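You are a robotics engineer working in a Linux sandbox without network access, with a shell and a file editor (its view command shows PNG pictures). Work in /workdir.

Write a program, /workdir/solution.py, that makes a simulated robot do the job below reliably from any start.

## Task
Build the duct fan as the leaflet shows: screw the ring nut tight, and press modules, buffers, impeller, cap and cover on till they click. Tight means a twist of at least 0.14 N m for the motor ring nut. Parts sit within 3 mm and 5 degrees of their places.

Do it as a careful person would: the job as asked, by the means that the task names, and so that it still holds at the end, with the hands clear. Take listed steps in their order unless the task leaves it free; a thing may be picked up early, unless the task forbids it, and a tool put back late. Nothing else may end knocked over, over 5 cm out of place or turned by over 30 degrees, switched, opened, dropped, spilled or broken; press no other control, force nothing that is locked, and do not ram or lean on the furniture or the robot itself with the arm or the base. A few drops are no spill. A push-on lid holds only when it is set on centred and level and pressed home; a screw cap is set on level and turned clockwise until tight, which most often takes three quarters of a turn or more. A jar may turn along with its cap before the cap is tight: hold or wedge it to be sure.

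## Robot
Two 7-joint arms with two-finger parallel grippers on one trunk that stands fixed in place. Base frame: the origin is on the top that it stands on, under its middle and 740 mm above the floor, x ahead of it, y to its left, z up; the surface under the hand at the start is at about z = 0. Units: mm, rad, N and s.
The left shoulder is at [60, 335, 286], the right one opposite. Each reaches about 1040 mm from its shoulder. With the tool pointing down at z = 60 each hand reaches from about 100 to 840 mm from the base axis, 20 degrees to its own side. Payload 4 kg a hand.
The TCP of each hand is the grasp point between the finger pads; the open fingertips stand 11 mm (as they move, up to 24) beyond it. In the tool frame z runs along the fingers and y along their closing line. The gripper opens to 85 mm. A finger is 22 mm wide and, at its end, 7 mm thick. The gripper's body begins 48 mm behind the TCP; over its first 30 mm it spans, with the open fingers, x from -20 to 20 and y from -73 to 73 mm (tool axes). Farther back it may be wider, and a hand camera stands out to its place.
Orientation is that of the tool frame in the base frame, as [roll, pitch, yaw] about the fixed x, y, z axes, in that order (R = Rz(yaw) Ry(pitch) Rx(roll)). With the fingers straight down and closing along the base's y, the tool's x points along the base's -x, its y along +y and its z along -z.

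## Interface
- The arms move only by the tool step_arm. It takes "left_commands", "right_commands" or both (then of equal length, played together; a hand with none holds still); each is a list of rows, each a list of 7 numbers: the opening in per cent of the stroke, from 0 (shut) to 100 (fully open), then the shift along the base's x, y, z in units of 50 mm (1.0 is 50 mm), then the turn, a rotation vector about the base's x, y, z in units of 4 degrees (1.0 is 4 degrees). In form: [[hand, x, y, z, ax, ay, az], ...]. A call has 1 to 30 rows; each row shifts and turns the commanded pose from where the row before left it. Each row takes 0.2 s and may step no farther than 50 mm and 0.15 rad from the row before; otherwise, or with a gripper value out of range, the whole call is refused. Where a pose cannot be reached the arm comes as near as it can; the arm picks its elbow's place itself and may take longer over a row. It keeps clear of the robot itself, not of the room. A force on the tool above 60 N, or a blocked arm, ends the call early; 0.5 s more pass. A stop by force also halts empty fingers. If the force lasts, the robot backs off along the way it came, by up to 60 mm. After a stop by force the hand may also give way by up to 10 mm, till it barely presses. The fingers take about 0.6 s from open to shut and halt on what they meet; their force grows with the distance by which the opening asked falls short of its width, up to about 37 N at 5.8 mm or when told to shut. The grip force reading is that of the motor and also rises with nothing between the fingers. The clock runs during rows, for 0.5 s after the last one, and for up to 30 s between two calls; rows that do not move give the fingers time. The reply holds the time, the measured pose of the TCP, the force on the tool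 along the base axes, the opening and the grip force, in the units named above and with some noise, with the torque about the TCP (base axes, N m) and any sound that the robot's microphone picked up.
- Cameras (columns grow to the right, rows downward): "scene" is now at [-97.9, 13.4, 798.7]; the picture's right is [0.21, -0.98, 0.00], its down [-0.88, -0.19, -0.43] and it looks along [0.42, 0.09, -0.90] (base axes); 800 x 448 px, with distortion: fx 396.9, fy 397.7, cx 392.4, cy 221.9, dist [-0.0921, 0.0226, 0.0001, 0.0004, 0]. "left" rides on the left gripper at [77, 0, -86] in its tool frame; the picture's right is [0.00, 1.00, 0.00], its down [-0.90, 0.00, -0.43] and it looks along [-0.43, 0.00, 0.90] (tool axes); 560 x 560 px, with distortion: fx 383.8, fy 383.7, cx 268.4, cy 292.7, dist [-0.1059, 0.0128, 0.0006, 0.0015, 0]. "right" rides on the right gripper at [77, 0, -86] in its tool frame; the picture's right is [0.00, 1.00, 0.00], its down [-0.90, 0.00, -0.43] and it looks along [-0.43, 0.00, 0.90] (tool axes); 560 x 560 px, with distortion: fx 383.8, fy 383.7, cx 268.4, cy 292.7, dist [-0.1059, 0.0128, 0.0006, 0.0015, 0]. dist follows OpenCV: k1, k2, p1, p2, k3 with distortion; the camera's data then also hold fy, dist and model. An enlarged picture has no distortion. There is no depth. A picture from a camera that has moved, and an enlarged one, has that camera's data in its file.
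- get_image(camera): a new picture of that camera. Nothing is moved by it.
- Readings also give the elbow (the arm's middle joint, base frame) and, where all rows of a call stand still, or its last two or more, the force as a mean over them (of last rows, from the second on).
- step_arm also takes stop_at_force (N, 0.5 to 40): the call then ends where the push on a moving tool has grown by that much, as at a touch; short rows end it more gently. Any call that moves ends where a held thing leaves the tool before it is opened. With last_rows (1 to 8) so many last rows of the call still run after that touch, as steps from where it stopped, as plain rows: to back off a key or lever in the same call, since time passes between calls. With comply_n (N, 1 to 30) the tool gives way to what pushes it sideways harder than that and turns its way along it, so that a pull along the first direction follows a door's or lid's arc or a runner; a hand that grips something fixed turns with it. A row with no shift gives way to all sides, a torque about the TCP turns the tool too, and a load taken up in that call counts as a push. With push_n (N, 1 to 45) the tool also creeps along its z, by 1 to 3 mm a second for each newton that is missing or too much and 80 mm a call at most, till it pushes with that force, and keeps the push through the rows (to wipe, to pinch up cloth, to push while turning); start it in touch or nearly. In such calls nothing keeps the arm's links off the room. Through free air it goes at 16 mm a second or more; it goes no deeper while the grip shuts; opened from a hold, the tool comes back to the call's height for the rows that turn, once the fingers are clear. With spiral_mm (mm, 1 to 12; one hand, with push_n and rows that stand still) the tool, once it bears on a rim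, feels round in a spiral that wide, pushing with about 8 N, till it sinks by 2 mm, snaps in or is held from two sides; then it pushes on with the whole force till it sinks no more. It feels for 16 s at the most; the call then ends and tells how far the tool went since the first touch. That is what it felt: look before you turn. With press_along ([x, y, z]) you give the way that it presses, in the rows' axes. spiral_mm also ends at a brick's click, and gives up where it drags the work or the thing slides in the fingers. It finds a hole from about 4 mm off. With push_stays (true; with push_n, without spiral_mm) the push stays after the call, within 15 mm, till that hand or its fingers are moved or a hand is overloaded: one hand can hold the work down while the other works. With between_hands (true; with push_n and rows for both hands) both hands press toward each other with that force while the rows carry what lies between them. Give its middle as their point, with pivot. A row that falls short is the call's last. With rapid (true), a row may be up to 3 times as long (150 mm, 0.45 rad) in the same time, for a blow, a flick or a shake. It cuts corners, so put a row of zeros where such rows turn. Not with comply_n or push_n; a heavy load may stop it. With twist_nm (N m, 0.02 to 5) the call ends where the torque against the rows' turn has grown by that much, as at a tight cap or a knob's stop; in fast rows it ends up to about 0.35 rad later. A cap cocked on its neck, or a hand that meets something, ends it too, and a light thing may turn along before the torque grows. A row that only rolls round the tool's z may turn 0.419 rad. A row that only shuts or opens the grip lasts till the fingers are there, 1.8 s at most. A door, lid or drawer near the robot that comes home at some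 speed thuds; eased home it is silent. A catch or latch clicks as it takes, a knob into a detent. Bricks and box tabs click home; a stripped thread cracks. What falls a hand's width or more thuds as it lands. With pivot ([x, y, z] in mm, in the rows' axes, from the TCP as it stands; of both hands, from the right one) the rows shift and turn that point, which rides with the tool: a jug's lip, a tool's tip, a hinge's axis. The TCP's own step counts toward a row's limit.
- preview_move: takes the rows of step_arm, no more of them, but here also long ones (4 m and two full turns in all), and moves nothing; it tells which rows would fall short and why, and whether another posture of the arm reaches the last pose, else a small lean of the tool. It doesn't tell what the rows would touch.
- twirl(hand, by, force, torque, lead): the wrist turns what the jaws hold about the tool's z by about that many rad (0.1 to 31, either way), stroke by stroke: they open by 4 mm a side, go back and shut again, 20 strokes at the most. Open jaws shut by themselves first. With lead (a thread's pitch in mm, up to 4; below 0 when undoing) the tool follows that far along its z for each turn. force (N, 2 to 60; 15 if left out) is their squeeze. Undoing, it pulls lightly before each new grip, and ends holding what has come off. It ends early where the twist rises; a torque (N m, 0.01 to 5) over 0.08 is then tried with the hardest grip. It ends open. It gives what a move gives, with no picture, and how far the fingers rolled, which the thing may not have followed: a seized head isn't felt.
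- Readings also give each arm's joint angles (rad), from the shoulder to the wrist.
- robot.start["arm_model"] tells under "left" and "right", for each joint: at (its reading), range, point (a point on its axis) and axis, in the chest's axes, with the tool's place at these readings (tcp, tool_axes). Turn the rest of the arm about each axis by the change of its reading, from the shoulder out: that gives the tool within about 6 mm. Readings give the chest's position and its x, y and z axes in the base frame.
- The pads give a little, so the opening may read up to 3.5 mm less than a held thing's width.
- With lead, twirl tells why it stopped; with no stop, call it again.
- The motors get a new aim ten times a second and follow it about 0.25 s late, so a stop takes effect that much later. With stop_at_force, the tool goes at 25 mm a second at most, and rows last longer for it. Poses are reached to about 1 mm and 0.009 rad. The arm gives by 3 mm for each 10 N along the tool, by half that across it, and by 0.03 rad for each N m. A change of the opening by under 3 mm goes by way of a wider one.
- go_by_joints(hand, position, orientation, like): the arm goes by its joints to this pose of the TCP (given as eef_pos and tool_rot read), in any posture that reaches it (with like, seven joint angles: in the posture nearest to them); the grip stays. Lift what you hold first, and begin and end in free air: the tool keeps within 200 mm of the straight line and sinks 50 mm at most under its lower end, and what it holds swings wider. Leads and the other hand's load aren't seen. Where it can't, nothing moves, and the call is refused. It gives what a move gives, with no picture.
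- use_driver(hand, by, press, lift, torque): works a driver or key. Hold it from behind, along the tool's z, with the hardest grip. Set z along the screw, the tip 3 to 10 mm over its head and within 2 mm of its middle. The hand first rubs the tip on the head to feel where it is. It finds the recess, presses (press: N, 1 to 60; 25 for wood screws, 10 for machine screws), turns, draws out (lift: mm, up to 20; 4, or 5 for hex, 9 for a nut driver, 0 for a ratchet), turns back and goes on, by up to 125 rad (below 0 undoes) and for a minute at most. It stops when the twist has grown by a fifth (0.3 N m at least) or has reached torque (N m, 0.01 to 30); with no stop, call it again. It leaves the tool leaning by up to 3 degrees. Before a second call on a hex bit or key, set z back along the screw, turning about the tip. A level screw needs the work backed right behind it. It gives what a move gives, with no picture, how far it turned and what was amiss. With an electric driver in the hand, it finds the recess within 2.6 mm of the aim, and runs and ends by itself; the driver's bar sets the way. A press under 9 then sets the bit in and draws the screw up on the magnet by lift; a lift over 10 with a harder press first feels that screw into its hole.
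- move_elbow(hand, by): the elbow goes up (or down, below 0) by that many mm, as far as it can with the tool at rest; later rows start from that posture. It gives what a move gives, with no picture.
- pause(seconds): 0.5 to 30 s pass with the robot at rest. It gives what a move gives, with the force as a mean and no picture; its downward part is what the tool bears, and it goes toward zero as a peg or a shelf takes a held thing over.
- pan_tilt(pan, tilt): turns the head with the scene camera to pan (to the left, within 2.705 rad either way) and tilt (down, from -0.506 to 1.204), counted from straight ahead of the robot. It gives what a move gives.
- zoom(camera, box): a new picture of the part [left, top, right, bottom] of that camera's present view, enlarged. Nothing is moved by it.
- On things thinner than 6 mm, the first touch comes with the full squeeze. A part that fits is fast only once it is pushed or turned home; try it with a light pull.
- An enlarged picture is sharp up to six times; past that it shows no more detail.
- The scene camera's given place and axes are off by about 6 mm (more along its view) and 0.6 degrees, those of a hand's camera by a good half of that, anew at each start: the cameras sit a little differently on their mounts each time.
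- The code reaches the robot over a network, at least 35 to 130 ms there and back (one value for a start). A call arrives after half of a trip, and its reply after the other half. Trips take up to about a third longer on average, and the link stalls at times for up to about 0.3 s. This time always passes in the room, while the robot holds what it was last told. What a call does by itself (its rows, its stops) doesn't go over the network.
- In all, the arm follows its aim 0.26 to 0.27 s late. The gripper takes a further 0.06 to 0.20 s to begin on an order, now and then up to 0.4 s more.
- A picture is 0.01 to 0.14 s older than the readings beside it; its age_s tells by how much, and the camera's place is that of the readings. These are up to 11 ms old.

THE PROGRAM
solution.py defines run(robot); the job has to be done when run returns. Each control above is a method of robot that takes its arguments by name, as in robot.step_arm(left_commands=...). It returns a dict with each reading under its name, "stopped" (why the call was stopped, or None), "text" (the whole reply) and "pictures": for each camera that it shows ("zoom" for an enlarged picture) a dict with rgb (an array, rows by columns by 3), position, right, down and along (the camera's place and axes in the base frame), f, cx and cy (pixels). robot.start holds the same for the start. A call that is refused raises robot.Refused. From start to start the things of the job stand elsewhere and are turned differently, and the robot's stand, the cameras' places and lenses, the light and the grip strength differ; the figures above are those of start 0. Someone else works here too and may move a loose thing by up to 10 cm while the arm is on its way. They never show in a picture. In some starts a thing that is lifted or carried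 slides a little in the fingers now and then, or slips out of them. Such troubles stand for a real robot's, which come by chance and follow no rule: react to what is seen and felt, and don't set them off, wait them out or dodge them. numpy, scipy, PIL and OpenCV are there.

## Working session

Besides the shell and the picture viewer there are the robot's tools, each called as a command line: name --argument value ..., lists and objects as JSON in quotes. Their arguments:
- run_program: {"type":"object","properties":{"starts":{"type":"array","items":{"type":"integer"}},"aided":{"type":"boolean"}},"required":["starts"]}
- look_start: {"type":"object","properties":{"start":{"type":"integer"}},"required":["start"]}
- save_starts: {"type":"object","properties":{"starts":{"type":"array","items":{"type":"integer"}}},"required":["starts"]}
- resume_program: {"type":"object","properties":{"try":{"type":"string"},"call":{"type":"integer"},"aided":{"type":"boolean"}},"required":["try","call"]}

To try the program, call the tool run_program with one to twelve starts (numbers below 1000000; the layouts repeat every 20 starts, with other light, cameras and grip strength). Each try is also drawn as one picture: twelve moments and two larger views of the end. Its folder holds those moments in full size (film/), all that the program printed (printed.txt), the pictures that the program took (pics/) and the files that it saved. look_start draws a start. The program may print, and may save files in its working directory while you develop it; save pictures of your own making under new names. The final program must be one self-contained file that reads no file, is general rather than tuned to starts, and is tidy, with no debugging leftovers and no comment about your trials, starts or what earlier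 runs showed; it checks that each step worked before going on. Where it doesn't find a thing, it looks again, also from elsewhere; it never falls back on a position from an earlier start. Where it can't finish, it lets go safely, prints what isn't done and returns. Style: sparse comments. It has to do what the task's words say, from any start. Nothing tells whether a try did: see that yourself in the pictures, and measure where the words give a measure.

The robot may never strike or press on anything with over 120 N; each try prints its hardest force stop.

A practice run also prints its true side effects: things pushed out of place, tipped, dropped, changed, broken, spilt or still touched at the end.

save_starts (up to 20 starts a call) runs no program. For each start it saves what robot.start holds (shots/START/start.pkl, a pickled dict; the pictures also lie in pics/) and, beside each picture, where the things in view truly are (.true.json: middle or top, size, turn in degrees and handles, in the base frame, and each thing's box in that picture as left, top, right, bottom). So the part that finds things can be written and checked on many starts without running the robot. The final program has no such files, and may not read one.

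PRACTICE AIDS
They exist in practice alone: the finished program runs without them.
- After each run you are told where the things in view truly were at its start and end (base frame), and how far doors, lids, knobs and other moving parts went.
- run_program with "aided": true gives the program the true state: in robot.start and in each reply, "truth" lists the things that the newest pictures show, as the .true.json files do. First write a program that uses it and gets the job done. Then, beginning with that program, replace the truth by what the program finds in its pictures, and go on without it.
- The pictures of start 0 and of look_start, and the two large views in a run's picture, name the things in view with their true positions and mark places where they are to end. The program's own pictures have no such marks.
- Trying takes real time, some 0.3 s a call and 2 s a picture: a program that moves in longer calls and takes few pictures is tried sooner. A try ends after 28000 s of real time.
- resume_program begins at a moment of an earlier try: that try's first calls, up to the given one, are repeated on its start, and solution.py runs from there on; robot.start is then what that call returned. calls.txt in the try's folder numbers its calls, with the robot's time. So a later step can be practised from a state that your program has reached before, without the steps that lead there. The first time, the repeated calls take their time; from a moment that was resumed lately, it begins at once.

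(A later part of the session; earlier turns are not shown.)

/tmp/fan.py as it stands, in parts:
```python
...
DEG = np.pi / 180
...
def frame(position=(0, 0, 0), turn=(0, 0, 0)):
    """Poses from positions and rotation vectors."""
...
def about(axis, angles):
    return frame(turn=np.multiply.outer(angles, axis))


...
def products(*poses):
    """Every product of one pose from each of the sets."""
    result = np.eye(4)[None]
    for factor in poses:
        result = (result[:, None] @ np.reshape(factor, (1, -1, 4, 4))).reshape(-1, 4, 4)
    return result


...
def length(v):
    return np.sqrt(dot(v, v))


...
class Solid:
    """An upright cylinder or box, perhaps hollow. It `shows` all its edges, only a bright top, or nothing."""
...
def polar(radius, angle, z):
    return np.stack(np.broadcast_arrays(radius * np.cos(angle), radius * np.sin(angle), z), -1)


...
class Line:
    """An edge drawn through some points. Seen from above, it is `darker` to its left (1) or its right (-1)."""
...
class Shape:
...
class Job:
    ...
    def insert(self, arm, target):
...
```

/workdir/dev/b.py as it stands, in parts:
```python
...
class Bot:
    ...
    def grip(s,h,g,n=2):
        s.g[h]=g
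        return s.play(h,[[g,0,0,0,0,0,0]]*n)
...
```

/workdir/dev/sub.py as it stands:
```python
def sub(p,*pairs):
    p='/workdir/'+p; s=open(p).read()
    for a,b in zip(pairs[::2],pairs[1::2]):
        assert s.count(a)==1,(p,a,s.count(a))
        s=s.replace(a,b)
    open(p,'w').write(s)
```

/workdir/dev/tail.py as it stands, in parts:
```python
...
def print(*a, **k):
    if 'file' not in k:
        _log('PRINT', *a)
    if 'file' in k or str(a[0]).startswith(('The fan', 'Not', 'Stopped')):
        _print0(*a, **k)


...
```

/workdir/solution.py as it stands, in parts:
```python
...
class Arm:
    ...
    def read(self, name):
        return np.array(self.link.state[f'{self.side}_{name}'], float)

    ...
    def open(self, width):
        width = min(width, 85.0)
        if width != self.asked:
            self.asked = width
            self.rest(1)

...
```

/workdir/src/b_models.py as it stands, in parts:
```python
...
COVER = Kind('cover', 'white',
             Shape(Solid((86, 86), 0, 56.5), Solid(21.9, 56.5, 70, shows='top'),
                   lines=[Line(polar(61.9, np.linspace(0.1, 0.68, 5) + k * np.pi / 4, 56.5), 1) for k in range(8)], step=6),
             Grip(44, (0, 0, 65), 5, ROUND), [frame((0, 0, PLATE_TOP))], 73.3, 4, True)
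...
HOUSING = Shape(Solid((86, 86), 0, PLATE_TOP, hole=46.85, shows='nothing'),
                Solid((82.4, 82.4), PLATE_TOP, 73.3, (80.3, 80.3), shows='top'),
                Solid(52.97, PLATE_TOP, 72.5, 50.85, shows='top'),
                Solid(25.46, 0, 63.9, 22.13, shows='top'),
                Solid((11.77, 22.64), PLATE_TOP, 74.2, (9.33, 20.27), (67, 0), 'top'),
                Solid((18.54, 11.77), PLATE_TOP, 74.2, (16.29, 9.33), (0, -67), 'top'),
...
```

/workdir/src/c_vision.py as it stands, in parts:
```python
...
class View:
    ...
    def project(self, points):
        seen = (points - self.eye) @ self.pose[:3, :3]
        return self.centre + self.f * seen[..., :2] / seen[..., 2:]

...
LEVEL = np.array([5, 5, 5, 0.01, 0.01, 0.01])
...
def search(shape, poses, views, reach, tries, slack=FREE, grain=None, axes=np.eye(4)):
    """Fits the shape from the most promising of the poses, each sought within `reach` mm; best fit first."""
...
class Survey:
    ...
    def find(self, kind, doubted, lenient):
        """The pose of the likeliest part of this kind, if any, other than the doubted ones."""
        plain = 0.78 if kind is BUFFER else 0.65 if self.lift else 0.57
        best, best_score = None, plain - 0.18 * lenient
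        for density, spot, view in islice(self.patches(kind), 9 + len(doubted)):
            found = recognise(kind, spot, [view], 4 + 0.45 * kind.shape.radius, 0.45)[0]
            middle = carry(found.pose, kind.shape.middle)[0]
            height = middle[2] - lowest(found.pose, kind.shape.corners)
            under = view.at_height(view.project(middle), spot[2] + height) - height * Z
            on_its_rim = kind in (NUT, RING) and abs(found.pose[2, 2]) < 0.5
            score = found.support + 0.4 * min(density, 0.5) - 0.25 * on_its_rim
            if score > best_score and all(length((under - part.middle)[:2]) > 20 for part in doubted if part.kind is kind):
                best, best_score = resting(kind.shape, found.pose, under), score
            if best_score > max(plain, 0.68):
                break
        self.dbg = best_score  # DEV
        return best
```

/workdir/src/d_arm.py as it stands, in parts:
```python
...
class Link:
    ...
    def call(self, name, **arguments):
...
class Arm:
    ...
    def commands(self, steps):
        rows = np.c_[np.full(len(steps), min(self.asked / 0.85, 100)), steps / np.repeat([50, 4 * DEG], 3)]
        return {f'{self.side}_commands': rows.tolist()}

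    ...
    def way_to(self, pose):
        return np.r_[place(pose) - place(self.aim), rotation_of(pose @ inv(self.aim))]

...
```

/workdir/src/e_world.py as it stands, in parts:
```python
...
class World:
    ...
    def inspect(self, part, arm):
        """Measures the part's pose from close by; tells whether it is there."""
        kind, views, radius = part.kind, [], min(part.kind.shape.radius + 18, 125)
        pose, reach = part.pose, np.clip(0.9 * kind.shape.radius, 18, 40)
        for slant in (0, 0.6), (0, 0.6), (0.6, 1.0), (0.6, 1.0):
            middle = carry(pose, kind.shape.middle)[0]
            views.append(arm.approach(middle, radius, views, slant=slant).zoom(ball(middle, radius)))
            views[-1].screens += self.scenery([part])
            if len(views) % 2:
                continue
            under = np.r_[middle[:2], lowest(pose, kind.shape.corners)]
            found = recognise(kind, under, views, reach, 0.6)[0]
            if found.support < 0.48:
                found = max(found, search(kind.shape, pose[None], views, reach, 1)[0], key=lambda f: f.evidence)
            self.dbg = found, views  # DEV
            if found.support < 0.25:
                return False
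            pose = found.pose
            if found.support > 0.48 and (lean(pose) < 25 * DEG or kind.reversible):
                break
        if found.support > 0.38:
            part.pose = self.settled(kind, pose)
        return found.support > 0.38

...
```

```bash
cd /workdir; cat dev/tail.py; cat dev/sub.py; ls dev
```

```text
# ======================================================================== DEV TAIL
import resource as _res, time as _time, traceback as _tb, pickle as _pickle, os as _os
np.set_printoptions(precision=2, suppress=True, linewidth=200)
_LOG = open('log.txt', 'w')
_S = dict(n=0, link=None, pic=0, truth={}, t0=_time.process_time(), job=None)
_NAMES = {'motor': 'fan motor', 'ring nut': 'motor ring nut', 'impeller': 'fan impeller', 'cover': 'fan grille cover'}
KEEP = True
LIMIT = 4000
DROP = 0.0
SPREAD = 100


def _log(*a):
    t = _S['link'].state['time_s'] if _S['link'] else 0
    print(f"[{_S['n']:4d} t={t:6.1f} cpu={_time.process_time() - _S['t0']:5.0f}]", *a, file=_LOG, flush=True)


_fit0 = fit


def fit(shape, pose, views, *a, **k):
    r = _fit0(shape, pose, views, *a, **k)
    r.dbg = [getattr(v, 'dbg', ([], [])) for v in views]
    return r


def _draw(v):
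    im = v.rgb.copy()
    for p, w in zip(*getattr(v, 'dbg', ([], []))[:2]):
        cv2.circle(im, (int(p[0] * 16), int(p[1] * 16)), 24, (255 - int(255 * w), int(255 * w), 0), -1, cv2.LINE_AA, 4)
    return im


def _save(tag, views, extra=None):
    _S['pic'] += 1
    name = f"d{_S['pic']:03d}_{tag.replace(' ', '_')}"
    cv2.imwrite(name + '.jpg', np.hstack([_draw(v) for v in views])[..., ::-1], [cv2.IMWRITE_JPEG_QUALITY, 80])
    if KEEP:
        _S.setdefault('kept', {})[name] = dict(extra=extra, truth=_S['truth'].get('all'), views=[
            dict(rgb=cv2.imencode('.jpg', v.rgb, [cv2.IMWRITE_JPEG_QUALITY, 95])[1], pose=v.pose, f=v.f, centre=v.centre,
                 screens=[([tuple(s.__dict__.values()) for s in sh.solids], p) for sh, p in v.screens]) for v in views])
    return name


def _truth(kind, pose):
    name = _NAMES.get(kind.name, kind.name)
    mid = carry(pose, kind.shape.middle)[0]
    c = [t for t in _S['truth'].get('all') or [] if t['name'].startswith(name) and 'centre' in t]
    if not c:
        return f'mid {mid} lean {lean(pose) / DEG:.0f} (no truth)'
    t = min(c, key=lambda t: length(np.array(t['centre']) - mid))
    return f"mid {mid} lean {lean(pose) / DEG:.1f} err {mid - t['centre']} true tilt {t.get('tilt')}"


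_call0 = Link.call


def _call(self, name, **a):
    _S['link'] = self
    _S['n'] += 1
    short = {k: v for k, v in a.items() if not k.endswith('commands') and k not in ('like', 'orientation')}
    side = a.get('hand') or next((k[:-9] for k in a if k.endswith('commands')), None)
    if name in ('step_arm', 'preview_move'):
        rows = np.array(a[side + '_commands'])
        short['rows'] = f"{len(rows)} open {rows[-1, 0] * .85:.0f} d {rows[:, 1:4].sum(0) * 50} r {rows[:, 4:].sum(0) * 4}"
    if 'position' in short:
        short['position'] = str(np.round(short['position']))
    try:
        r = _call0(self, name, **a)
    except Trouble as e:
        _log('   REFUSED', name, short, e)
        raise
    if r.get('truth'):
        _S['truth']['all'] = r['truth']
    notes = [l for l in r['text'].splitlines() if not l.startswith(('left_', 'right_', 'time_s', 'chest', 'head', 'stopped in', 'hardest press', 'stops so far', 'stopped:')) and 'joints allow' not in l]
    if self.state['time_s'] > LIMIT:
        raise KeyError('out of time')
    if name == 'preview_move':
        _log('    preview', side, r['text'][:260].replace('\n', ' '))
    elif side:
        _log('   ', name, side, short, '-> pos', np.array(r[side + '_eef_pos']), 'F', np.array(r[side + '_force']), 'Tz', r[side + '_ft_torque'][2],
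             'open', r[side + '_opening'], 'q3/7', r[side + '_joint angles'][2], r[side + '_joint angles'][6], 'STOP ' + str(r['stopped']).replace('stopped in row', '').replace('the force on the tool changed by as much as was asked', 'touch').split('; the commanded')[0] if r['stopped'] else '', ' | '.join(notes)[:300])
    else:
        _log('   ', name, short)
    return r


Link.call = _call


def _wrap(cls, name, after=None, before=None):
    f = getattr(cls, name)

    def g(self, *a, **k):
        _log(name.upper(), before(self, *a) if before else '')
        self.dbg = None
        try:
            r = f(self, *a, **k)
        except Trouble as e:
            _log(name, 'TROUBLE', e)
            if after and getattr(self, 'dbg', None):
                try:
                    after(self, None, *a)
                except Exception:
                    pass
            raise
        if after:
            after(self, r, *a)
        return r
    setattr(cls, name, g)


def _fit(self, tag, extra=None):
    found, views = self.dbg
    for v, d in zip(views, found.dbg):
        v.dbg = d
    return f"sup {found.support:.2f} ev {found.evidence:.0f} {_save(tag, views, (found.pose, extra))}"


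_wrap(World, 'find_housing', lambda s, r: _log('housing', place(s.housing)))
_wrap(World, 'calibrate', lambda s, r, arm: _log('calibrated', arm.side, place(arm.housing), rotation_of(arm.housing) / DEG, place(arm.camera.offset)[2], place(arm.camera.correction), rotation_of(arm.camera.correction) / DEG))
_wrap(World, 'overview')
_collect0 = World.collect


def _collect(self, survey, *a, **k):
    before = list(self.loose)
    _collect0(self, survey, *a, **k)
    _log('COLLECT', len(survey.views), 'on housing' if survey.lift else '', a[2:], [k.name for k in ORDER if self.missing(k)])
    [_log('  loose', p.kind.name, _truth(p.kind, p.pose)) for p in self.loose if p not in before]


World.collect = _collect
_wrap(World, 'inspect', lambda s, r, part, arm: _log('= inspected', r, arm.side, part.kind.name, _fit(s, 'inspect ' + part.kind.name), _truth(part.kind, part.pose)), lambda s, p, arm: p.kind.name)
_wrap(World, 'measure_housing', lambda s, r, arm, *a: _log('= housing', r, arm.side, _fit(s, 'housing'), place(s.dbg[0].pose), rotation_of(s.dbg[0].pose) / DEG, [t['centre'] for t in _S['truth'].get('all') or [] if t['name'] == 'fan housing']))
_wrap(Job, 'screw', lambda s, r, *a: _log('= screwed, missing', s.dbg5))
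_wrap(Job, 'take', lambda s, r, part, g: _log('= taken', _fit(s, 'take ' + part.kind.name)), lambda s, part, g: f'{part.kind.name} {g.arm.side} cost {g.cost:.1f} width {g.width} opening {g.opening} tool lean {lean(g.pose @ DOWN) / DEG:.0f} held lean {lean(g.held @ DOWN) / DEG:.0f} {place(g.held)}')
_wrap(Job, 'measure_load', lambda s, r, arm: _log('= load', arm.load.kind.name, _fit(s, 'load ' + arm.load.kind.name, arm.pose), 'in tool', place(arm.load.pose), f'{lean(arm.load.pose @ DOWN) / DEG:.1f}', f'alt {s.dbg4[0].support:.2f}/{s.dbg4[1].support:.2f}', place(inv(arm.pose) @ s.dbg4[1].pose) - place(inv(arm.pose) @ s.dbg4[0].pose), f'{lean(inv(s.dbg4[0].pose) @ s.dbg4[1].pose) / DEG:.1f}', _truth(arm.load.kind, arm.pose @ arm.load.pose)))
_wrap(Job, 'check_fit', lambda s, r, arm, kind, target: _log('= check', kind.name, 'seen', r, 'latched', s.link.latched, _fit(s, 'check ' + kind.name), s.dbg3[0], f'{s.dbg3[1] / DEG:.1f}', _truth(kind, s.dbg[0].pose)))
for _n in 'put_aside', 'aim', 'insert', 'press':
    _wrap(Job, _n)
_wrap(Job, 'fit_one', None, lambda s, kind: '=' * 30 + f' {kind.name} MB {_res.getrusage(0).ru_maxrss // 1024}')
_wrap(Arm, 'park', None, lambda s: s.side) if 0 else 0
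_aim0 = Job.aim


def _aim(self, arm):
    rng = _S.setdefault('rng', np.random.default_rng(int(abs(self.link.robot.start['left_eef_pos'][0]) * 10)))
    if rng.random() < DROP and _S.get('dropped') is not arm.load.kind:
        _S['dropped'] = arm.load.kind
        t, poses, cost = seatings(arm, arm.load.kind, arm.load.pose)
        a = rng.uniform(0, 7)
        off = np.r_[np.array([np.cos(a), np.sin(a)]) * rng.uniform(58, SPREAD), 135 - place(t)[0, 2]]
        poses = frame(off - np.r_[place(t[cost.argmin()])[:2], 0]) @ poses
        arm.first_way(poses, np.where(length(place(t) - place(t[cost.argmin()])) < 1, cost, np.inf))
        _log('PRINT dropping', arm.load.kind.name, off)
        self.world.lose(arm)
        arm.open(85)
        arm.rest(5)
        raise Trouble('dropped on purpose')
    return _aim0(self, arm)


Job.aim = _aim
_best0 = best_grasp


def best_grasp(*a, **k):
    t = _time.process_time()
    r = _best0(*a, **k)
    _log(f'best_grasp {_time.process_time() - t:.1f} s')
    return r


_print0 = print


def print(*a, **k):
    if 'file' not in k:
        _log('PRINT', *a)
    if 'file' in k or str(a[0]).startswith(('The fan', 'Not', 'Stopped')):
        _print0(*a, **k)


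_run0 = run


def run(robot):
    try:
        _run0(robot)
    except Exception:
        _log(_tb.format_exc())
        _print0(_tb.format_exc()[-200:])
    finally:
        if KEEP:
            _pickle.dump(_S.get('kept'), open('kept.pkl', 'wb'))
    _print0(f"calls {_S['n']} pics {_S['pic']} cpu {_time.process_time() - _S['t0']:.0f} MB {_res.getrusage(0).ru_maxrss // 1024}")
def sub(p,*pairs):
    p='/workdir/'+p; s=open(p).read()
    for a,b in zip(pairs[::2],pairs[1::2]):
        assert s.count(a)==1,(p,a,s.count(a))
        s=s.replace(a,b)
    open(p,'w').write(s)
an_cal.py
an_cal2.py
an_cal3.py
an_cal4.py
an_cal5.py
an_elbow.py
an_elbow2.py
an_elbow3.py
an_survey.py
b.py
base0.py
base1.py
build.sh
cal16.pkl
cal16b.pkl
cals.pkl
dims.py
e1.py
e2.py
e3.py
e4.py
e5.py
e6.py
e6b.py
e7.py
e8.py
e9.py
ef.py
ev.sh
exp_base.py
exp_elbow.py
exp_lag.py
exp_leaf.py
exp_touch.py
fake.py
fits.pkl
fits_m1.pkl
fits_m2.pkl
g1.py
g2.py
g3.py
g4.py
g5.py
gather.py
kin0.py
kin1.py
last.sh
lib.py
mont.py
mount16.pkl
pic_at.py
plan_all.py
show.sh
sightings.pkl
sub.py
t1.py
tail.py
tcal.py
tpart.py
tplan.py
tsurvey.py
util.py
```

```bash
cd /workdir; cp -r src src_038; python3 - <<'E'
import sys; sys.path.insert(0,'dev')
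from sub import sub
sub('src/e_world.py',
 "min(part.kind.shape.radius + 18, 125)", "min(part.kind.shape.radius + 24, 125)",
 "np.clip(0.9 * kind.shape.radius, 18, 40)", "np.clip(0.9 * kind.shape.radius, 26, 40)")
sub('src/c_vision.py', "[:2]) > 20 for part in doubted", "[:2]) > 12 for part in doubted")
E
dev/build.sh final; awk 'length > 120 {print FILENAME": "FNR": "length": "$0}' src/*.py | grep -v '# DEV$'
```

```text
src/b_models.py: 56: 122:              Shape(Solid(22, 0, 12.4), Solid(22, 12.4, 28.2), Solid(22, 28.2, 41.5), Solid(20.5, 41.5, 42.4, shows='top'),
src/b_models.py: 80: 124:                    lines=[Line(polar(61.9, np.linspace(0.1, 0.68, 5) + k * np.pi / 4, 56.5), 1) for k in range(8)], step=6),
src/c_vision.py: 63: 121:                     cv2.fillConvexPoly(mask, cv2.convexHull(self.project(corners).clip(-9999, 9999).astype(np.int32)), 1)
src/c_vision.py: 67: 121:         """For each pose: edge points, their pixels, the normals there, the side that is darker, and what is in sight."""
src/c_vision.py: 95: 128:             trio[:] = [cv2.GaussianBlur(strength * wanted, (0, 0), 0.8) for wanted in (1, across.sum(2) < 0, across.sum(2) > 0)]
src/c_vision.py: 266: 121:     fits = [search(HOUSING, products(frame((x, y, 0)), about(Z, np.array([-3, 0, 3]) * DEG)), [view], 60, 1, LEVEL, 2)[0]
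src/c_vision.py: 333: 123:             if score > best_score and all(length((under - part.middle)[:2]) > 12 for part in doubted if part.kind is kind):
src/d_arm.py: 179: 121:         return 'fall short' not in self.link.call('preview_move', **self.commands([self.way_to(pose) / 12] * 12))['text']
src/e_world.py: 104: 122:             found = search(HOUSING, products(rough, about(Z, np.array([-1.5, 0, 1.5]) * DEG)), [view], 12, 2, LEVEL, 1)[0]
src/f_plan.py: 31: 122:         pads = np.array([[(x, side * (grip.width / 2 - 0.7), end - z) for x in range(-10, 11, 2) for z in range(1, 26, 2)]
src/f_plan.py: 154: 121:     cost = np.where(room > 8, (70 - room) / 12, np.inf) + sum(((reach[each] - 430) / 210) ** 2 for each in (arm, fitter))
```

```bash
cd /workdir; python3 - <<'E'
import ast,re,collections
s=open('solution.py').read()
t=ast.parse(s)
names=collections.Counter(re.findall(r'[A-Za-z_][A-Za-z_0-9]*',s))
defs=set()
for n in ast.walk(t):
    if isinstance(n,(ast.FunctionDef,ast.ClassDef)): defs.add(n.name)
    if isinstance(n,ast.Name) and isinstance(n.ctx,ast.Store): defs.add(n.id)
    if isinstance(n,ast.Attribute) and isinstance(n.ctx,ast.Store): defs.add(n.attr)
    if isinstance(n,ast.arg): defs.add(n.arg)
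    if isinstance(n,ast.alias): defs.add(n.asname or n.name)
print([d for d in defs if names[d]<2])
# unused locals per function
for f in ast.walk(t):
    if isinstance(f,ast.FunctionDef):
        st={n.id for n in ast.walk(f) if isinstance(n,ast.Name) and isinstance(n.ctx,ast.Store)}|{a.arg for a in f.args.args}
        ld={n.id for n in ast.walk(f) if isinstance(n,ast.Name) and isinstance(n.ctx,ast.Load)}
        u=st-ld-{'_','self'}
        if u: print(f.name,u)
E
```

```text
['run']
edges {'eyes'}
```

```bash
cd /workdir; python3 - <<'E'
import sys; sys.path.insert(0,'dev')
from sub import sub
sub('src/b_models.py',
"""             Shape(Solid(22, 0, 12.4), Solid(22, 12.4, 28.2), Solid(22, 28.2, 41.5), Solid(20.5, 41.5, 42.4, shows='top'),
                   Solid(5.85, 42.4, 47.2), Solid(2.95, 47.2, 78.5)),""",
"""             Shape(Solid(22, 0, 12.4), Solid(22, 12.4, 28.2), Solid(22, 28.2, 41.5),
                   Solid(20.5, 41.5, 42.4, shows='top'), Solid(5.85, 42.4, 47.2), Solid(2.95, 47.2, 78.5)),""",
"""             Shape(Solid((86, 86), 0, 56.5), Solid(21.9, 56.5, 70, shows='top'),
                   lines=[Line(polar(61.9, np.linspace(0.1, 0.68, 5) + k * np.pi / 4, 56.5), 1) for k in range(8)], step=6),""",
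"""             Shape(Solid((86, 86), 0, 56.5), Solid(21.9, 56.5, 70, shows='top'), step=6,
                   lines=[Line(polar(61.9, np.linspace(0.1, 0.68, 5) + k * np.pi / 4, 56.5), 1) for k in range(8)]),""")
sub('src/c_vision.py',
"""                    cv2.fillConvexPoly(mask, cv2.convexHull(self.project(corners).clip(-9999, 9999).astype(np.int32)), 1)""",
"""                    hull = cv2.convexHull(self.project(corners).clip(-9999, 9999).astype(np.int32))
                    cv2.fillConvexPoly(mask, hull, 1)""",
'''"""For each pose: edge points, their pixels, the normals there, the side that is darker, and what is in sight."""''',
'''"""For each pose: edge points, their pixels, the normals there, the darker side, and what is in sight."""''',
"""            trio[:] = [cv2.GaussianBlur(strength * wanted, (0, 0), 0.8) for wanted in (1, across.sum(2) < 0, across.sum(2) > 0)]""",
"""            slope = across.sum(2)
            trio[:] = [cv2.GaussianBlur(strength * wanted, (0, 0), 0.8) for wanted in (1, slope < 0, slope > 0)]""",
"""    fits = [search(HOUSING, products(frame((x, y, 0)), about(Z, np.array([-3, 0, 3]) * DEG)), [view], 60, 1, LEVEL, 2)[0]
""",
"""    yaws = about(Z, np.array([-3, 0, 3]) * DEG)
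    fits = [search(HOUSING, frame((x, y, 0)) @ yaws, [view], 60, 1, LEVEL, 2)[0]
""",
"""            if score > best_score and all(length((under - part.middle)[:2]) > 12 for part in doubted if part.kind is kind):
""",
"""            new = all(length((under - part.middle)[:2]) > 12 for part in doubted if part.kind is kind)
            if new and score > best_score:
""")
sub('src/d_arm.py',
"""        return 'fall short' not in self.link.call('preview_move', **self.commands([self.way_to(pose) / 12] * 12))['text']""",
"""        steps = np.tile(self.way_to(pose) / 12, (12, 1))
        return 'fall short' not in self.link.call('preview_move', **self.commands(steps))['text']""")
sub('src/e_world.py',
"""            found = search(HOUSING, products(rough, about(Z, np.array([-1.5, 0, 1.5]) * DEG)), [view], 12, 2, LEVEL, 1)[0]""",
"""            found = search(HOUSING, rough @ about(Z, np.array([-1.5, 0, 1.5]) * DEG), [view], 12, 2, LEVEL, 1)[0]""")
sub('src/f_plan.py',
"""        pads = np.array([[(x, side * (grip.width / 2 - 0.7), end - z) for x in range(-10, 11, 2) for z in range(1, 26, 2)]
                         for side in (-1, 1)])""",
"""        pads = np.array([[(x, side * (grip.width / 2 - 0.7), end - z)
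                          for x in range(-10, 11, 2) for z in range(1, 26, 2)] for side in (-1, 1)])""",
"""    cost = np.where(room > 8, (70 - room) / 12, np.inf) + sum(((reach[each] - 430) / 210) ** 2 for each in (arm, fitter))
""",
"""    cost = np.where(room > 8, (70 - room) / 12, np.inf)
    cost += sum(((reach[each] - 430) / 210) ** 2 for each in (arm, fitter))
""")
E
dev/build.sh; awk 'length > 120 {print FILENAME": "FNR": "length": "$0}' src/*.py | grep -v '# DEV$'; ls runs | sed 's/.*start//' | sort -n | uniq | tr '\n' ' '
```

```text
0 1 2 3 4 5 6 7 8 9 10 12 13 15 16 20 21 22 23 24 25 26 27 28 29 31 34 35 36 38 39 41 42 43 45 46 47 48 54 55 58 59 60 64 69 70 71 72 73 76 77 101 102 103 104 105 106 107 108 109 110 112 113 114 115 116 117 118 119 
```

run_program --starts '[120,121,123,125,126,127,131,133]' --aided true

```text
start 120: the program ran to its end; ended at 1014 s after 535 calls; force stops 0; side effects: none; picture: runs/040_start120/film.png
truly, at the start (base frame, mm): fan motor middle [369.0, -73.0, 49.0], turned -131.0 degrees; air guide ring middle [498.0, 235.0, 28.0], turned -80.0 degrees; motor ring nut middle [183.0, -204.0, 13.0], turned 102.0 degrees; timer module middle [187.0, -307.0, 18.0], turned 124.0 degrees; humidity module middle [181.0, 34.0, 16.0], turned 62.0 degrees; terminal block middle [452.0, -298.0, 21.0], turned -56.0 degrees; rubber buffer middle [218.0, -105.0, 17.0], turned -13.0 degrees; rubber buffer middle [457.0, 13.0, 17.0], turned -8.0 degrees; rubber buffer middle [312.0, -80.0, 17.0], turned 173.0 degrees; rubber buffer middle [394.0, -292.0, 17.0], turned 81.0 degrees; fan impeller middle [310.0, -177.0, 21.0], turned 61.0 degrees; shaft cap middle [208.0, 272.0, 17.0], turned 57.0 degrees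; fan grille cover middle [241.0, 451.0, 45.0], turned -117.0 degrees; fan housing middle [325.0, 125.0, 44.0], turned -90.0 degrees; duct fan leaflet middle [670.0, 125.0, 133.0], turned -90.0 degrees; duct fan work board middle [375.0, 125.0, 34.0], turned -90.0 degrees
truly, at the end (base frame, mm): fan motor middle [325.0, 126.0, 72.0], turned -101.0 degrees; air guide ring middle [325.0, 126.0, 87.0], turned -81.0 degrees; motor ring nut middle [325.0, 126.0, 72.0], turned 27.0 degrees; timer module middle [325.0, 193.0, 80.0], turned 90.0 degrees; humidity module middle [325.0, 59.0, 80.0], turned 90.0 degrees; terminal block middle [392.0, 126.0, 80.0], turned 90.0 degrees; rubber buffer middle [391.0, 192.0, 76.0], turned -85.0 degrees; rubber buffer middle [259.0, 60.0, 76.0], turned -141.0 degrees; rubber buffer middle [259.0, 192.0, 76.0], turned 37.0 degrees; fan impeller middle [325.0, 126.0, 92.0], turned 61.0 degrees; fan grille cover middle [325.0, 126.0, 104.0], turned 180.0 degrees
The fan is built.
calls 535 pics 105 cpu 96 MB 348

start 121: the program ran to its end; ended at 1161 s after 575 calls; force stops 0; side effects: none; picture: runs/040_start121/film.png
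truly, at the start (base frame, mm): fan motor middle [521.0, 110.0, 49.0], turned -58.0 degrees; air guide ring middle [491.0, -9.0, 28.0], turned -91.0 degrees; motor ring nut middle [260.0, -140.0, 16.0], turned -90.0 degrees; timer module middle [174.0, -234.0, 9.0], turned -3.0 degrees; humidity module middle [427.0, -303.0, 21.0], turned 135.0 degrees; terminal block middle [388.0, -396.0, 21.0], turned -179.0 degrees; rubber buffer middle [267.0, -200.0, 17.0], turned -168.0 degrees; rubber buffer middle [98.0, 11.0, 8.0], turned 47.0 degrees; rubber buffer middle [177.0, -300.0, 8.0], turned 68.0 degrees; rubber buffer middle [566.0, -375.0, 8.0], turned 66.0 degrees; fan impeller middle [483.0, -209.0, 21.0], turned -63.0 degrees; shaft cap middle [412.0, -124.0, 17.0], turned 174.0 degrees; fan grille cover middle [412.0, 367.0, 45.0], turned 170.0 degrees; fan housing middle [325.0, 25.0, 44.0], turned -90.0 degrees; duct fan work board middle [375.0, 25.0, 34.0], turned -90.0 degrees; duct fan leaflet middle [680.0, 52.0, 133.0], turned -91.0 degrees
truly, at the end (base frame, mm): fan motor middle [324.0, 26.0, 72.0], turned -58.0 degrees; air guide ring middle [324.0, 26.0, 87.0], turned -91.0 degrees; motor ring nut middle [324.0, 26.0, 72.0], turned -179.0 degrees; timer module middle [324.0, 93.0, 80.0], turned 90.0 degrees; humidity module middle [324.0, -41.0, 80.0], turned 90.0 degrees; terminal block middle [391.0, 26.0, 80.0], turned -90.0 degrees; rubber buffer middle [390.0, 92.0, 76.0], turned 162.0 degrees; rubber buffer middle [390.0, -40.0, 76.0], turned 20.0 degrees; fan impeller middle [324.0, 26.0, 92.0], turned 6.0 degrees; shaft cap middle [324.0, 26.0, 112.0], turned 175.0 degrees; fan grille cover middle [324.0, 26.0, 104.0], turned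 90.0 degrees
The fan is built.
calls 575 pics 107 cpu 113 MB 393

start 123: the program ran to its end; ended at 1006 s after 501 calls; force stops 0; side effects: none; picture: runs/040_start123/film.png
truly, at the start (base frame, mm): fan motor middle [518.0, -161.0, 49.0], turned -93.0 degrees; air guide ring middle [428.0, 383.0, 28.0], turned 88.0 degrees; motor ring nut middle [98.0, 205.0, 7.0], turned 59.0 degrees; timer module middle [117.0, -4.0, 12.0], turned -29.0 degrees; humidity module middle [180.0, 233.0, 16.0], turned -92.0 degrees; terminal block middle [348.0, -236.0, 17.0], turned -141.0 degrees; rubber buffer middle [91.0, -62.0, 8.0], turned -156.0 degrees; rubber buffer middle [362.0, -161.0, 17.0], turned 78.0 degrees; rubber buffer middle [255.0, -173.0, 17.0], turned 152.0 degrees; rubber buffer middle [292.0, -2.0, 17.0], turned 170.0 degrees; fan impeller middle [445.0, 65.0, 21.0], turned -4.0 degrees; shaft cap middle [500.0, 223.0, 17.0], turned -149.0 degrees; fan grille cover middle [219.0, 502.0, 45.0], turned -121.0 degrees; fan housing middle [325.0, 225.0, 44.0], turned -90.0 degrees; duct fan work board middle [375.0, 225.0, 34.0], turned -90.0 degrees; duct fan leaflet middle [678.0, 239.0, 133.0], turned -91.0 degrees
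truly, at the end (base frame, mm): air guide ring middle [325.0, 224.0, 87.0], turned 119.0 degrees; motor ring nut middle [325.0, 225.0, 72.0], turned -179.0 degrees; timer module middle [325.0, 292.0, 80.0], turned 91.0 degrees; humidity module middle [326.0, 158.0, 80.0], turned -90.0 degrees; terminal block middle [392.0, 225.0, 80.0], turned -90.0 degrees; rubber buffer middle [260.0, 158.0, 76.0], turned -111.0 degrees; rubber buffer middle [259.0, 290.0, 76.0], turned -173.0 degrees; fan impeller middle [325.0, 225.0, 92.0], turned 25.0 degrees; shaft cap middle [325.0, 225.0, 112.0], turned -133.0 degrees; fan grille cover middle [325.0, 225.0, 104.0], turned -180.0 degrees
The fan is built.
calls 501 pics 99 cpu 88 MB 399

start 125: the program ran to its end; ended at 1130 s after 585 calls; force stops 0; side effects: none; picture: runs/040_start125/film.png
truly, at the start (base frame, mm): fan motor middle [468.0, -354.0, 49.0], turned 123.0 degrees; air guide ring middle [300.0, 132.0, 28.0], turned -171.0 degrees; motor ring nut middle [46.0, -124.0, 7.0], turned 75.0 degrees; timer module middle [419.0, -74.0, 21.0], turned 30.0 degrees; humidity module middle [350.0, -485.0, 17.0], turned 10.0 degrees; terminal block middle [412.0, -229.0, 21.0], turned -116.0 degrees; rubber buffer middle [399.0, -175.0, 17.0], turned 140.0 degrees; rubber buffer middle [469.0, -420.0, 17.0], turned -165.0 degrees; rubber buffer middle [132.0, -283.0, 8.0], turned -29.0 degrees; rubber buffer middle [232.0, -140.0, 17.0], turned -60.0 degrees; fan impeller middle [236.0, -293.0, 21.0], turned -15.0 degrees; shaft cap middle [429.0, 260.0, 17.0], turned 168.0 degrees; fan grille cover middle [254.0, 349.0, 45.0], turned 87.0 degrees; fan housing middle [275.0, -25.0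, 44.0], turned -90.0 degrees; duct fan work board middle [325.0, -25.0, 34.0], turned -90.0 degrees; duct fan leaflet middle [620.0, -25.0, 133.0], turned -90.0 degrees
truly, at the end (base frame, mm): fan motor middle [275.0, -24.0, 72.0], turned -135.0 degrees; air guide ring middle [274.0, -24.0, 87.0], turned -156.0 degrees; motor ring nut middle [274.0, -24.0, 72.0], turned -17.0 degrees; timer module middle [275.0, 43.0, 80.0], turned 90.0 degrees; humidity module middle [274.0, -91.0, 80.0], turned 90.0 degrees; terminal block middle [341.0, -24.0, 80.0], turned -90.0 degrees; rubber buffer middle [209.0, 42.0, 76.0], turned 127.0 degrees; rubber buffer middle [341.0, 42.0, 76.0], turned -96.0 degrees; fan impeller middle [275.0, -24.0, 92.0], turned 45.0 degrees; shaft cap middle [275.0, -24.0, 112.0], turned 78.0 degrees; fan grille cover middle [274.0, -24.0, 104.0], turned 90.0 degrees
The fan is built.
calls 585 pics 112 cpu 115 MB 333

start 126: the program ran to its end; ended at 1213 s after 563 calls; force stops 0; side effects: none; picture: runs/040_start126/film.png
truly, at the start (base frame, mm): fan motor middle [363.0, -413.0, 49.0], turned -29.0 degrees; air guide ring middle [475.0, 195.0, 28.0], turned -90.0 degrees; motor ring nut middle [167.0, -111.0, 7.0], turned 2.0 degrees; timer module middle [451.0, -421.0, 21.0], turned 69.0 degrees; humidity module middle [325.0, -183.0, 21.0], turned 83.0 degrees; terminal block middle [490.0, -7.0, 21.0], turned 0.0 degrees; rubber buffer middle [237.0, -437.0, 8.0], turned 180.0 degrees; rubber buffer middle [181.0, -321.0, 8.0], turned 157.0 degrees; rubber buffer middle [300.0, -254.0, 17.0], turned 63.0 degrees; rubber buffer middle [445.0, -233.0, 17.0], turned 156.0 degrees; fan impeller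 middle [514.0, -319.0, 21.0], turned 117.0 degrees; shaft cap middle [503.0, 281.0, 17.0], turned 48.0 degrees; fan grille cover middle [248.0, 355.0, 45.0], turned -168.0 degrees; duct fan leaflet middle [682.0, 42.0, 133.0], turned -90.0 degrees; fan housing middle [325.0, 25.0, 44.0], turned -90.0 degrees; duct fan work board middle [375.0, 25.0, 34.0], turned -90.0 degrees
truly, at the end (base frame, mm): air guide ring middle [325.0, 25.0, 87.0], turned -87.0 degrees; motor ring nut middle [324.0, 26.0, 72.0], turned 157.0 degrees; timer module middle [324.0, 93.0, 80.0], turned 90.0 degrees; humidity module middle [324.0, -41.0, 80.0], turned 90.0 degrees; terminal block middle [391.0, 26.0, 80.0], turned -90.0 degrees; rubber buffer middle [258.0, -40.0, 76.0], turned -157.0 degrees; rubber buffer middle [390.0, 92.0, 76.0], turned -114.0 degrees; fan impeller middle [324.0, 26.0, 92.0], turned -143.0 degrees; shaft cap middle [324.0, 26.0, 112.0], turned 33.0 degrees; fan grille cover middle [324.0, 26.0, 104.0], turned -90.0 degrees
The fan is built.
calls 563 pics 107 cpu 92 MB 392

start 127: the program ran to its end; ended at 1224 s after 604 calls; force stops 0; side effects: none; picture: runs/040_start127/film.png
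truly, at the start (base frame, mm): fan motor middle [575.0, -241.0, 44.0], turned -155.0 degrees; air guide ring middle [477.0, 344.0, 28.0], turned 18.0 degrees; motor ring nut middle [181.0, 231.0, 12.0], turned 117.0 degrees; timer module middle [394.0, -238.0, 21.0], turned 156.0 degrees; humidity module middle [527.0, 68.0, 21.0], turned -140.0 degrees; terminal block middle [198.0, -360.0, 9.0], turned 16.0 degrees; rubber buffer middle [262.0, -105.0, 17.0], turned 126.0 degrees; rubber buffer middle [344.0, -313.0, 17.0], turned 167.0 degrees; rubber buffer middle [255.0, -335.0, 8.0], turned 13.0 degrees; rubber buffer middle [463.0, -44.0, 17.0], turned 45.0 degrees; fan impeller middle [178.0, -144.0, 18.0], turned 85.0 degrees; shaft cap middle [475.0, 182.0, 17.0], turned 82.0 degrees; fan grille cover middle [255.0, 440.0, 45.0], turned -80.0 degrees; fan housing middle [325.0, 125.0, 44.0], turned -90.0 degrees; duct fan work board middle [375.0, 125.0, 34.0], turned -90.0 degrees; duct fan leaflet middle [675.0, 110.0, 133.0], turned -91.0 degrees
truly, at the end (base frame, mm): fan motor middle [324.0, 124.0, 72.0], turned -68.0 degrees; air guide ring middle [324.0, 123.0, 87.0], turned 21.0 degrees; motor ring nut middle [324.0, 124.0, 72.0], turned -16.0 degrees; timer module middle [324.0, 191.0, 80.0], turned -90.0 degrees; humidity module middle [325.0, 57.0, 80.0], turned -90.0 degrees; terminal block middle [391.0, 124.0, 80.0], turned -90.0 degrees; rubber buffer middle [390.0, 190.0, 76.0], turned 83.0 degrees; rubber buffer middle [259.0, 58.0, 76.0], turned -50.0 degrees; rubber buffer middle [258.0, 190.0, 76.0], turned 46.0 degrees; fan impeller middle [324.0, 124.0, 92.0], turned 105.0 degrees; shaft cap middle [324.0, 124.0, 112.0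], turned 51.0 degrees; fan grille cover middle [324.0, 124.0, 104.0], turned -90.0 degrees
The fan is built.
calls 604 pics 108 cpu 131 MB 335

start 131: the program ran to its end; ended at 906 s after 482 calls; force stops 0; side effects: none; picture: runs/040_start131/film.png
truly, at the start (base frame, mm): fan motor middle [501.0, 65.0, 49.0], turned -46.0 degrees; air guide ring middle [472.0, 206.0, 28.0], turned 29.0 degrees; motor ring nut middle [147.0, 90.0, 7.0], turned -165.0 degrees; timer module middle [125.0, -203.0, 12.0], turned 147.0 degrees; humidity module middle [539.0, -142.0, 21.0], turned 38.0 degrees; terminal block middle [347.0, -411.0, 21.0], turned -3.0 degrees; rubber buffer middle [364.0, -132.0, 17.0], turned -142.0 degrees; rubber buffer middle [253.0, -422.0, 17.0], turned 103.0 degrees; rubber buffer middle [481.0, -78.0, 17.0], turned -79.0 degrees; rubber buffer middle [183.0, -360.0, 8.0], turned 41.0 degrees; fan impeller middle [222.0, -139.0, 21.0], turned -63.0 degrees; shaft cap middle [433.0, 308.0, 17.0], turned -54.0 degrees; fan grille cover middle [261.0, 399.0, 45.0], turned -118.0 degrees; fan housing middle [325.0, 25.0, 44.0], turned -90.0 degrees; duct fan work board middle [375.0, 25.0, 34.0], turned -90.0 degrees; duct fan leaflet middle [677.0, 35.0, 133.0], turned -91.0 degrees
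truly, at the end (base frame, mm): fan motor middle [325.0, 24.0, 72.0], turned -46.0 degrees; air guide ring middle [325.0, 25.0, 87.0], turned 14.0 degrees; motor ring nut middle [325.0, 25.0, 72.0], turned 79.0 degrees; timer module middle [325.0, 92.0, 80.0], turned 90.0 degrees; humidity module middle [325.0, -42.0, 80.0], turned 90.0 degrees; terminal block middle [392.0, 24.0, 80.0], turned 90.0 degrees; rubber buffer middle [259.0, -41.0, 76.0], turned -146.0 degrees; rubber buffer middle [259.0, 91.0, 76.0], turned -75.0 degrees; fan impeller middle [325.0, 24.0, 92.0], turned -49.0 degrees; shaft cap middle [325.0, 24.0, 112.0], turned -69.0 degrees; fan grille cover middle [325.0, 25.0, 104.0], turned 180.0 degrees
The fan is built.
calls 482 pics 101 cpu 79 MB 394

start 133: the program ran to its end; ended at 985 s after 494 calls; force stops 0; side effects: none; picture: runs/040_start133/film.png
truly, at the start (base frame, mm): fan motor middle [172.0, -255.0, 44.0], turned 77.0 degrees; air guide ring middle [475.0, 195.0, 28.0], turned -90.0 degrees; motor ring nut middle [452.0, 103.0, 16.0], turned -177.0 degrees; timer module middle [262.0, -342.0, 21.0], turned 143.0 degrees; humidity module middle [204.0, -8.0, 21.0], turned 23.0 degrees; terminal block middle [547.0, -306.0, 21.0], turned 144.0 degrees; rubber buffer middle [476.0, -132.0, 17.0], turned -145.0 degrees; rubber buffer middle [424.0, -95.0, 17.0], turned 74.0 degrees; rubber buffer middle [199.0, -336.0, 17.0], turned -45.0 degrees; rubber buffer middle [353.0, -361.0, 17.0], turned 162.0 degrees; fan impeller middle [443.0, -404.0, 21.0], turned 88.0 degrees; shaft cap middle [239.0, 148.0, 17.0], turned -63.0 degrees; fan grille cover middle [324.0, 409.0, 45.0], turned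 69.0 degrees; fan housing middle [325.0, 25.0, 44.0], turned -90.0 degrees; duct fan leaflet middle [673.0, 4.0, 133.0], turned -91.0 degrees; duct fan work board middle [375.0, 25.0, 34.0], turned -90.0 degrees
truly, at the end (base frame, mm): air guide ring middle [326.0, 25.0, 87.0], turned -89.0 degrees; motor ring nut middle [326.0, 24.0, 72.0], turned 79.0 degrees; timer module middle [326.0, 91.0, 80.0], turned 90.0 degrees; humidity module middle [326.0, -43.0, 80.0], turned 90.0 degrees; terminal block middle [393.0, 24.0, 80.0], turned -90.0 degrees; rubber buffer middle [392.0, -42.0, 76.0], turned -147.0 degrees; rubber buffer middle [260.0, -42.0, 76.0], turned 31.0 degrees; fan impeller middle [326.0, 24.0, 92.0], turned 91.0 degrees; shaft cap middle [326.0, 24.0, 112.0], turned -78.0 degrees; fan grille cover middle [326.0, 24.0, 104.0], turned 0.0 degrees
The fan is built.
calls 494 pics 100 cpu 99 MB 338
```

```bash
cd /workdir; for d in runs/040_*; do echo == $d; grep -E 'PRINT|leant|REFUSED|housing False|OVERVIEW|fall short|inspected False|seen False' $d/log.txt | cut -c1-220; done; cat runs/040_start120/printed.txt; ls runs/040_start120 | grep -v '^d[0-9]'
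```

```text
== runs/040_start120
[  46 t= 104.0 cpu=   21] OVERVIEW 
[ 475 t= 910.5 cpu=   88] = housing False left sup 0.35 ev 11 d093_housing [325.69 125.77  -0.44] [ 0.    0.   -0.16] [[326.0, 125.0, 44.0]]
[ 481 t= 920.5 cpu=   88] = housing False left sup 0.29 ev -1 d094_housing [325.94 125.69  -0.41] [ 0.01  0.01 -0.18] [[326.0, 125.0, 44.0]]
[ 535 t=1013.8 cpu=   96] PRINT The fan is built.
== runs/040_start121
[  42 t= 100.2 cpu=   18] OVERVIEW 
[ 271 t= 631.7 cpu=   71] PRINT Trying again: the rubber buffer is no longer where it was.
[ 280 t= 653.2 cpu=   72] = inspected False right rubber buffer sup 0.06 ev -66 d044_inspect_rubber_buffer mid [98.33 11.79  7.9 ] lean 0.0 err [-24.67 -45.21  -0.1 ] true tilt 0
[ 280 t= 653.2 cpu=   72] OVERVIEW 
[ 575 t=1160.5 cpu=  113] PRINT The fan is built.
== runs/040_start123
[  42 t=  93.9 cpu=   18] OVERVIEW 
[ 501 t=1005.5 cpu=   88] PRINT The fan is built.
== runs/040_start125
[  42 t=  93.5 cpu=   18] OVERVIEW 
[ 145 t= 383.3 cpu=   43] PRINT Trying again: the terminal block is no longer where it was.
[ 152 t= 391.1 cpu=   45] = inspected False right terminal block sup 0.08 ev -29 d020_inspect_terminal_block mid [ 412.37 -228.78   20.4 ] lean 0.0 err [88.37 15.22 -0.6 ] true tilt 0
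[ 152 t= 391.1 cpu=   45] OVERVIEW 
[ 205 t= 480.9 cpu=   62] PRINT Trying again: the right arm cannot get there.
[ 501 t= 981.0 cpu=  101] = housing False right sup 0.35 ev 10 d097_housing [274.7  -24.17  -0.32] [ 0.01  0.03 -0.04] [[274.0, -24.0, 44.0]]
[ 527 t=1023.5 cpu=  105] PRINT Trying again: the part is not between the fingers.
[ 585 t=1130.1 cpu=  115] PRINT The fan is built.
== runs/040_start126
[  42 t=  92.1 cpu=   18] OVERVIEW 
[ 108 t= 444.9 cpu=   31] PRINT Trying again: the part is not between the fingers.
[ 327 t= 825.1 cpu=   58] PRINT Trying again: the part is not between the fingers.
[ 341 t= 846.3 cpu=   61] = inspected False right rubber buffer sup 0.19 ev -54 d063_inspect_rubber_buffer mid [ 236.18 -436.37    8.93] lean 89.9 err [-147.82   -3.37    0.93] true tilt 90
[ 341 t= 846.3 cpu=   61] OVERVIEW 
[ 389 t= 928.3 cpu=   69] PRINT Trying again: the part is not between the fingers.
[ 563 t=1213.2 cpu=   92] PRINT The fan is built.
== runs/040_start127
[  42 t=  98.2 cpu=   18] OVERVIEW 
[  94 t= 188.6 cpu=   41]    REFUSED go_by_joints {'hand': 'right', 'position': '[183. 232. 133.]'} go_by_joints was refused: it found no way there; nothing moved
[ 175 t= 475.0 cpu=   68] PRINT Trying again: the part is not between the fingers.
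[ 203 t= 535.2 cpu=   80]    REFUSED go_by_joints {'hand': 'left', 'position': '[357. -93. 144.]'} go_by_joints was refused: it found no way there; nothing moved
[ 420 t= 920.0 cpu=  104] PRINT Trying again: the part is not between the fingers.
[ 427 t= 928.1 cpu=  105] = inspected False right rubber buffer sup 0.01 ev -77 d071_inspect_rubber_buffer mid [424.65 -95.53  16.94] lean 0.2 err [ 45.65 145.47  -0.06] true tilt 90
[ 427 t= 928.1 cpu=  105] OVERVIEW 
[ 604 t=1224.2 cpu=  131] PRINT The fan is built.
== runs/040_start131
[  42 t= 100.4 cpu=   18] OVERVIEW 
[ 364 t= 719.6 cpu=   63] = housing False left sup 0.35 ev 12 d075_housing [325.65  24.15   0.3 ] [ 0.02  0.02 -0.17] [[326.0, 24.0, 44.0]]
[ 436 t= 825.1 cpu=   73] = housing False left sup 0.34 ev 10 d093_housing [325.25  24.86  -0.09] [ 0.02  0.02 -0.06] [[325.0, 25.0, 44.0]]
[ 482 t= 906.3 cpu=   79] PRINT The fan is built.
== runs/040_start133
[  46 t= 108.3 cpu=   19] OVERVIEW 
[ 435 t= 894.2 cpu=   92] = housing False right sup 0.33 ev 10 d086_housing [325.61  23.91   0.72] [-0.03  0.02  0.13] [[326.0, 24.0, 44.0]]
[ 458 t= 924.8 cpu=   94] = housing False left sup 0.33 ev 6 d092_housing [326.4   24.24  -0.41] [-0.02 -0.03  0.05] [[326.0, 24.0, 44.0]]
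[ 464 t= 934.4 cpu=   95] = housing False left sup 0.30 ev 1 d093_housing [326.34  24.27  -0.12] [-0.02 -0.02  0.05] [[326.0, 24.0, 44.0]]
[ 494 t= 984.7 cpu=   99] PRINT The fan is built.
The fan is built.
calls 535 pics 105 cpu 96 MB 348
calls.txt
film
film.png
kept.pkl
log.txt
pics
printed.txt
solution.py
```

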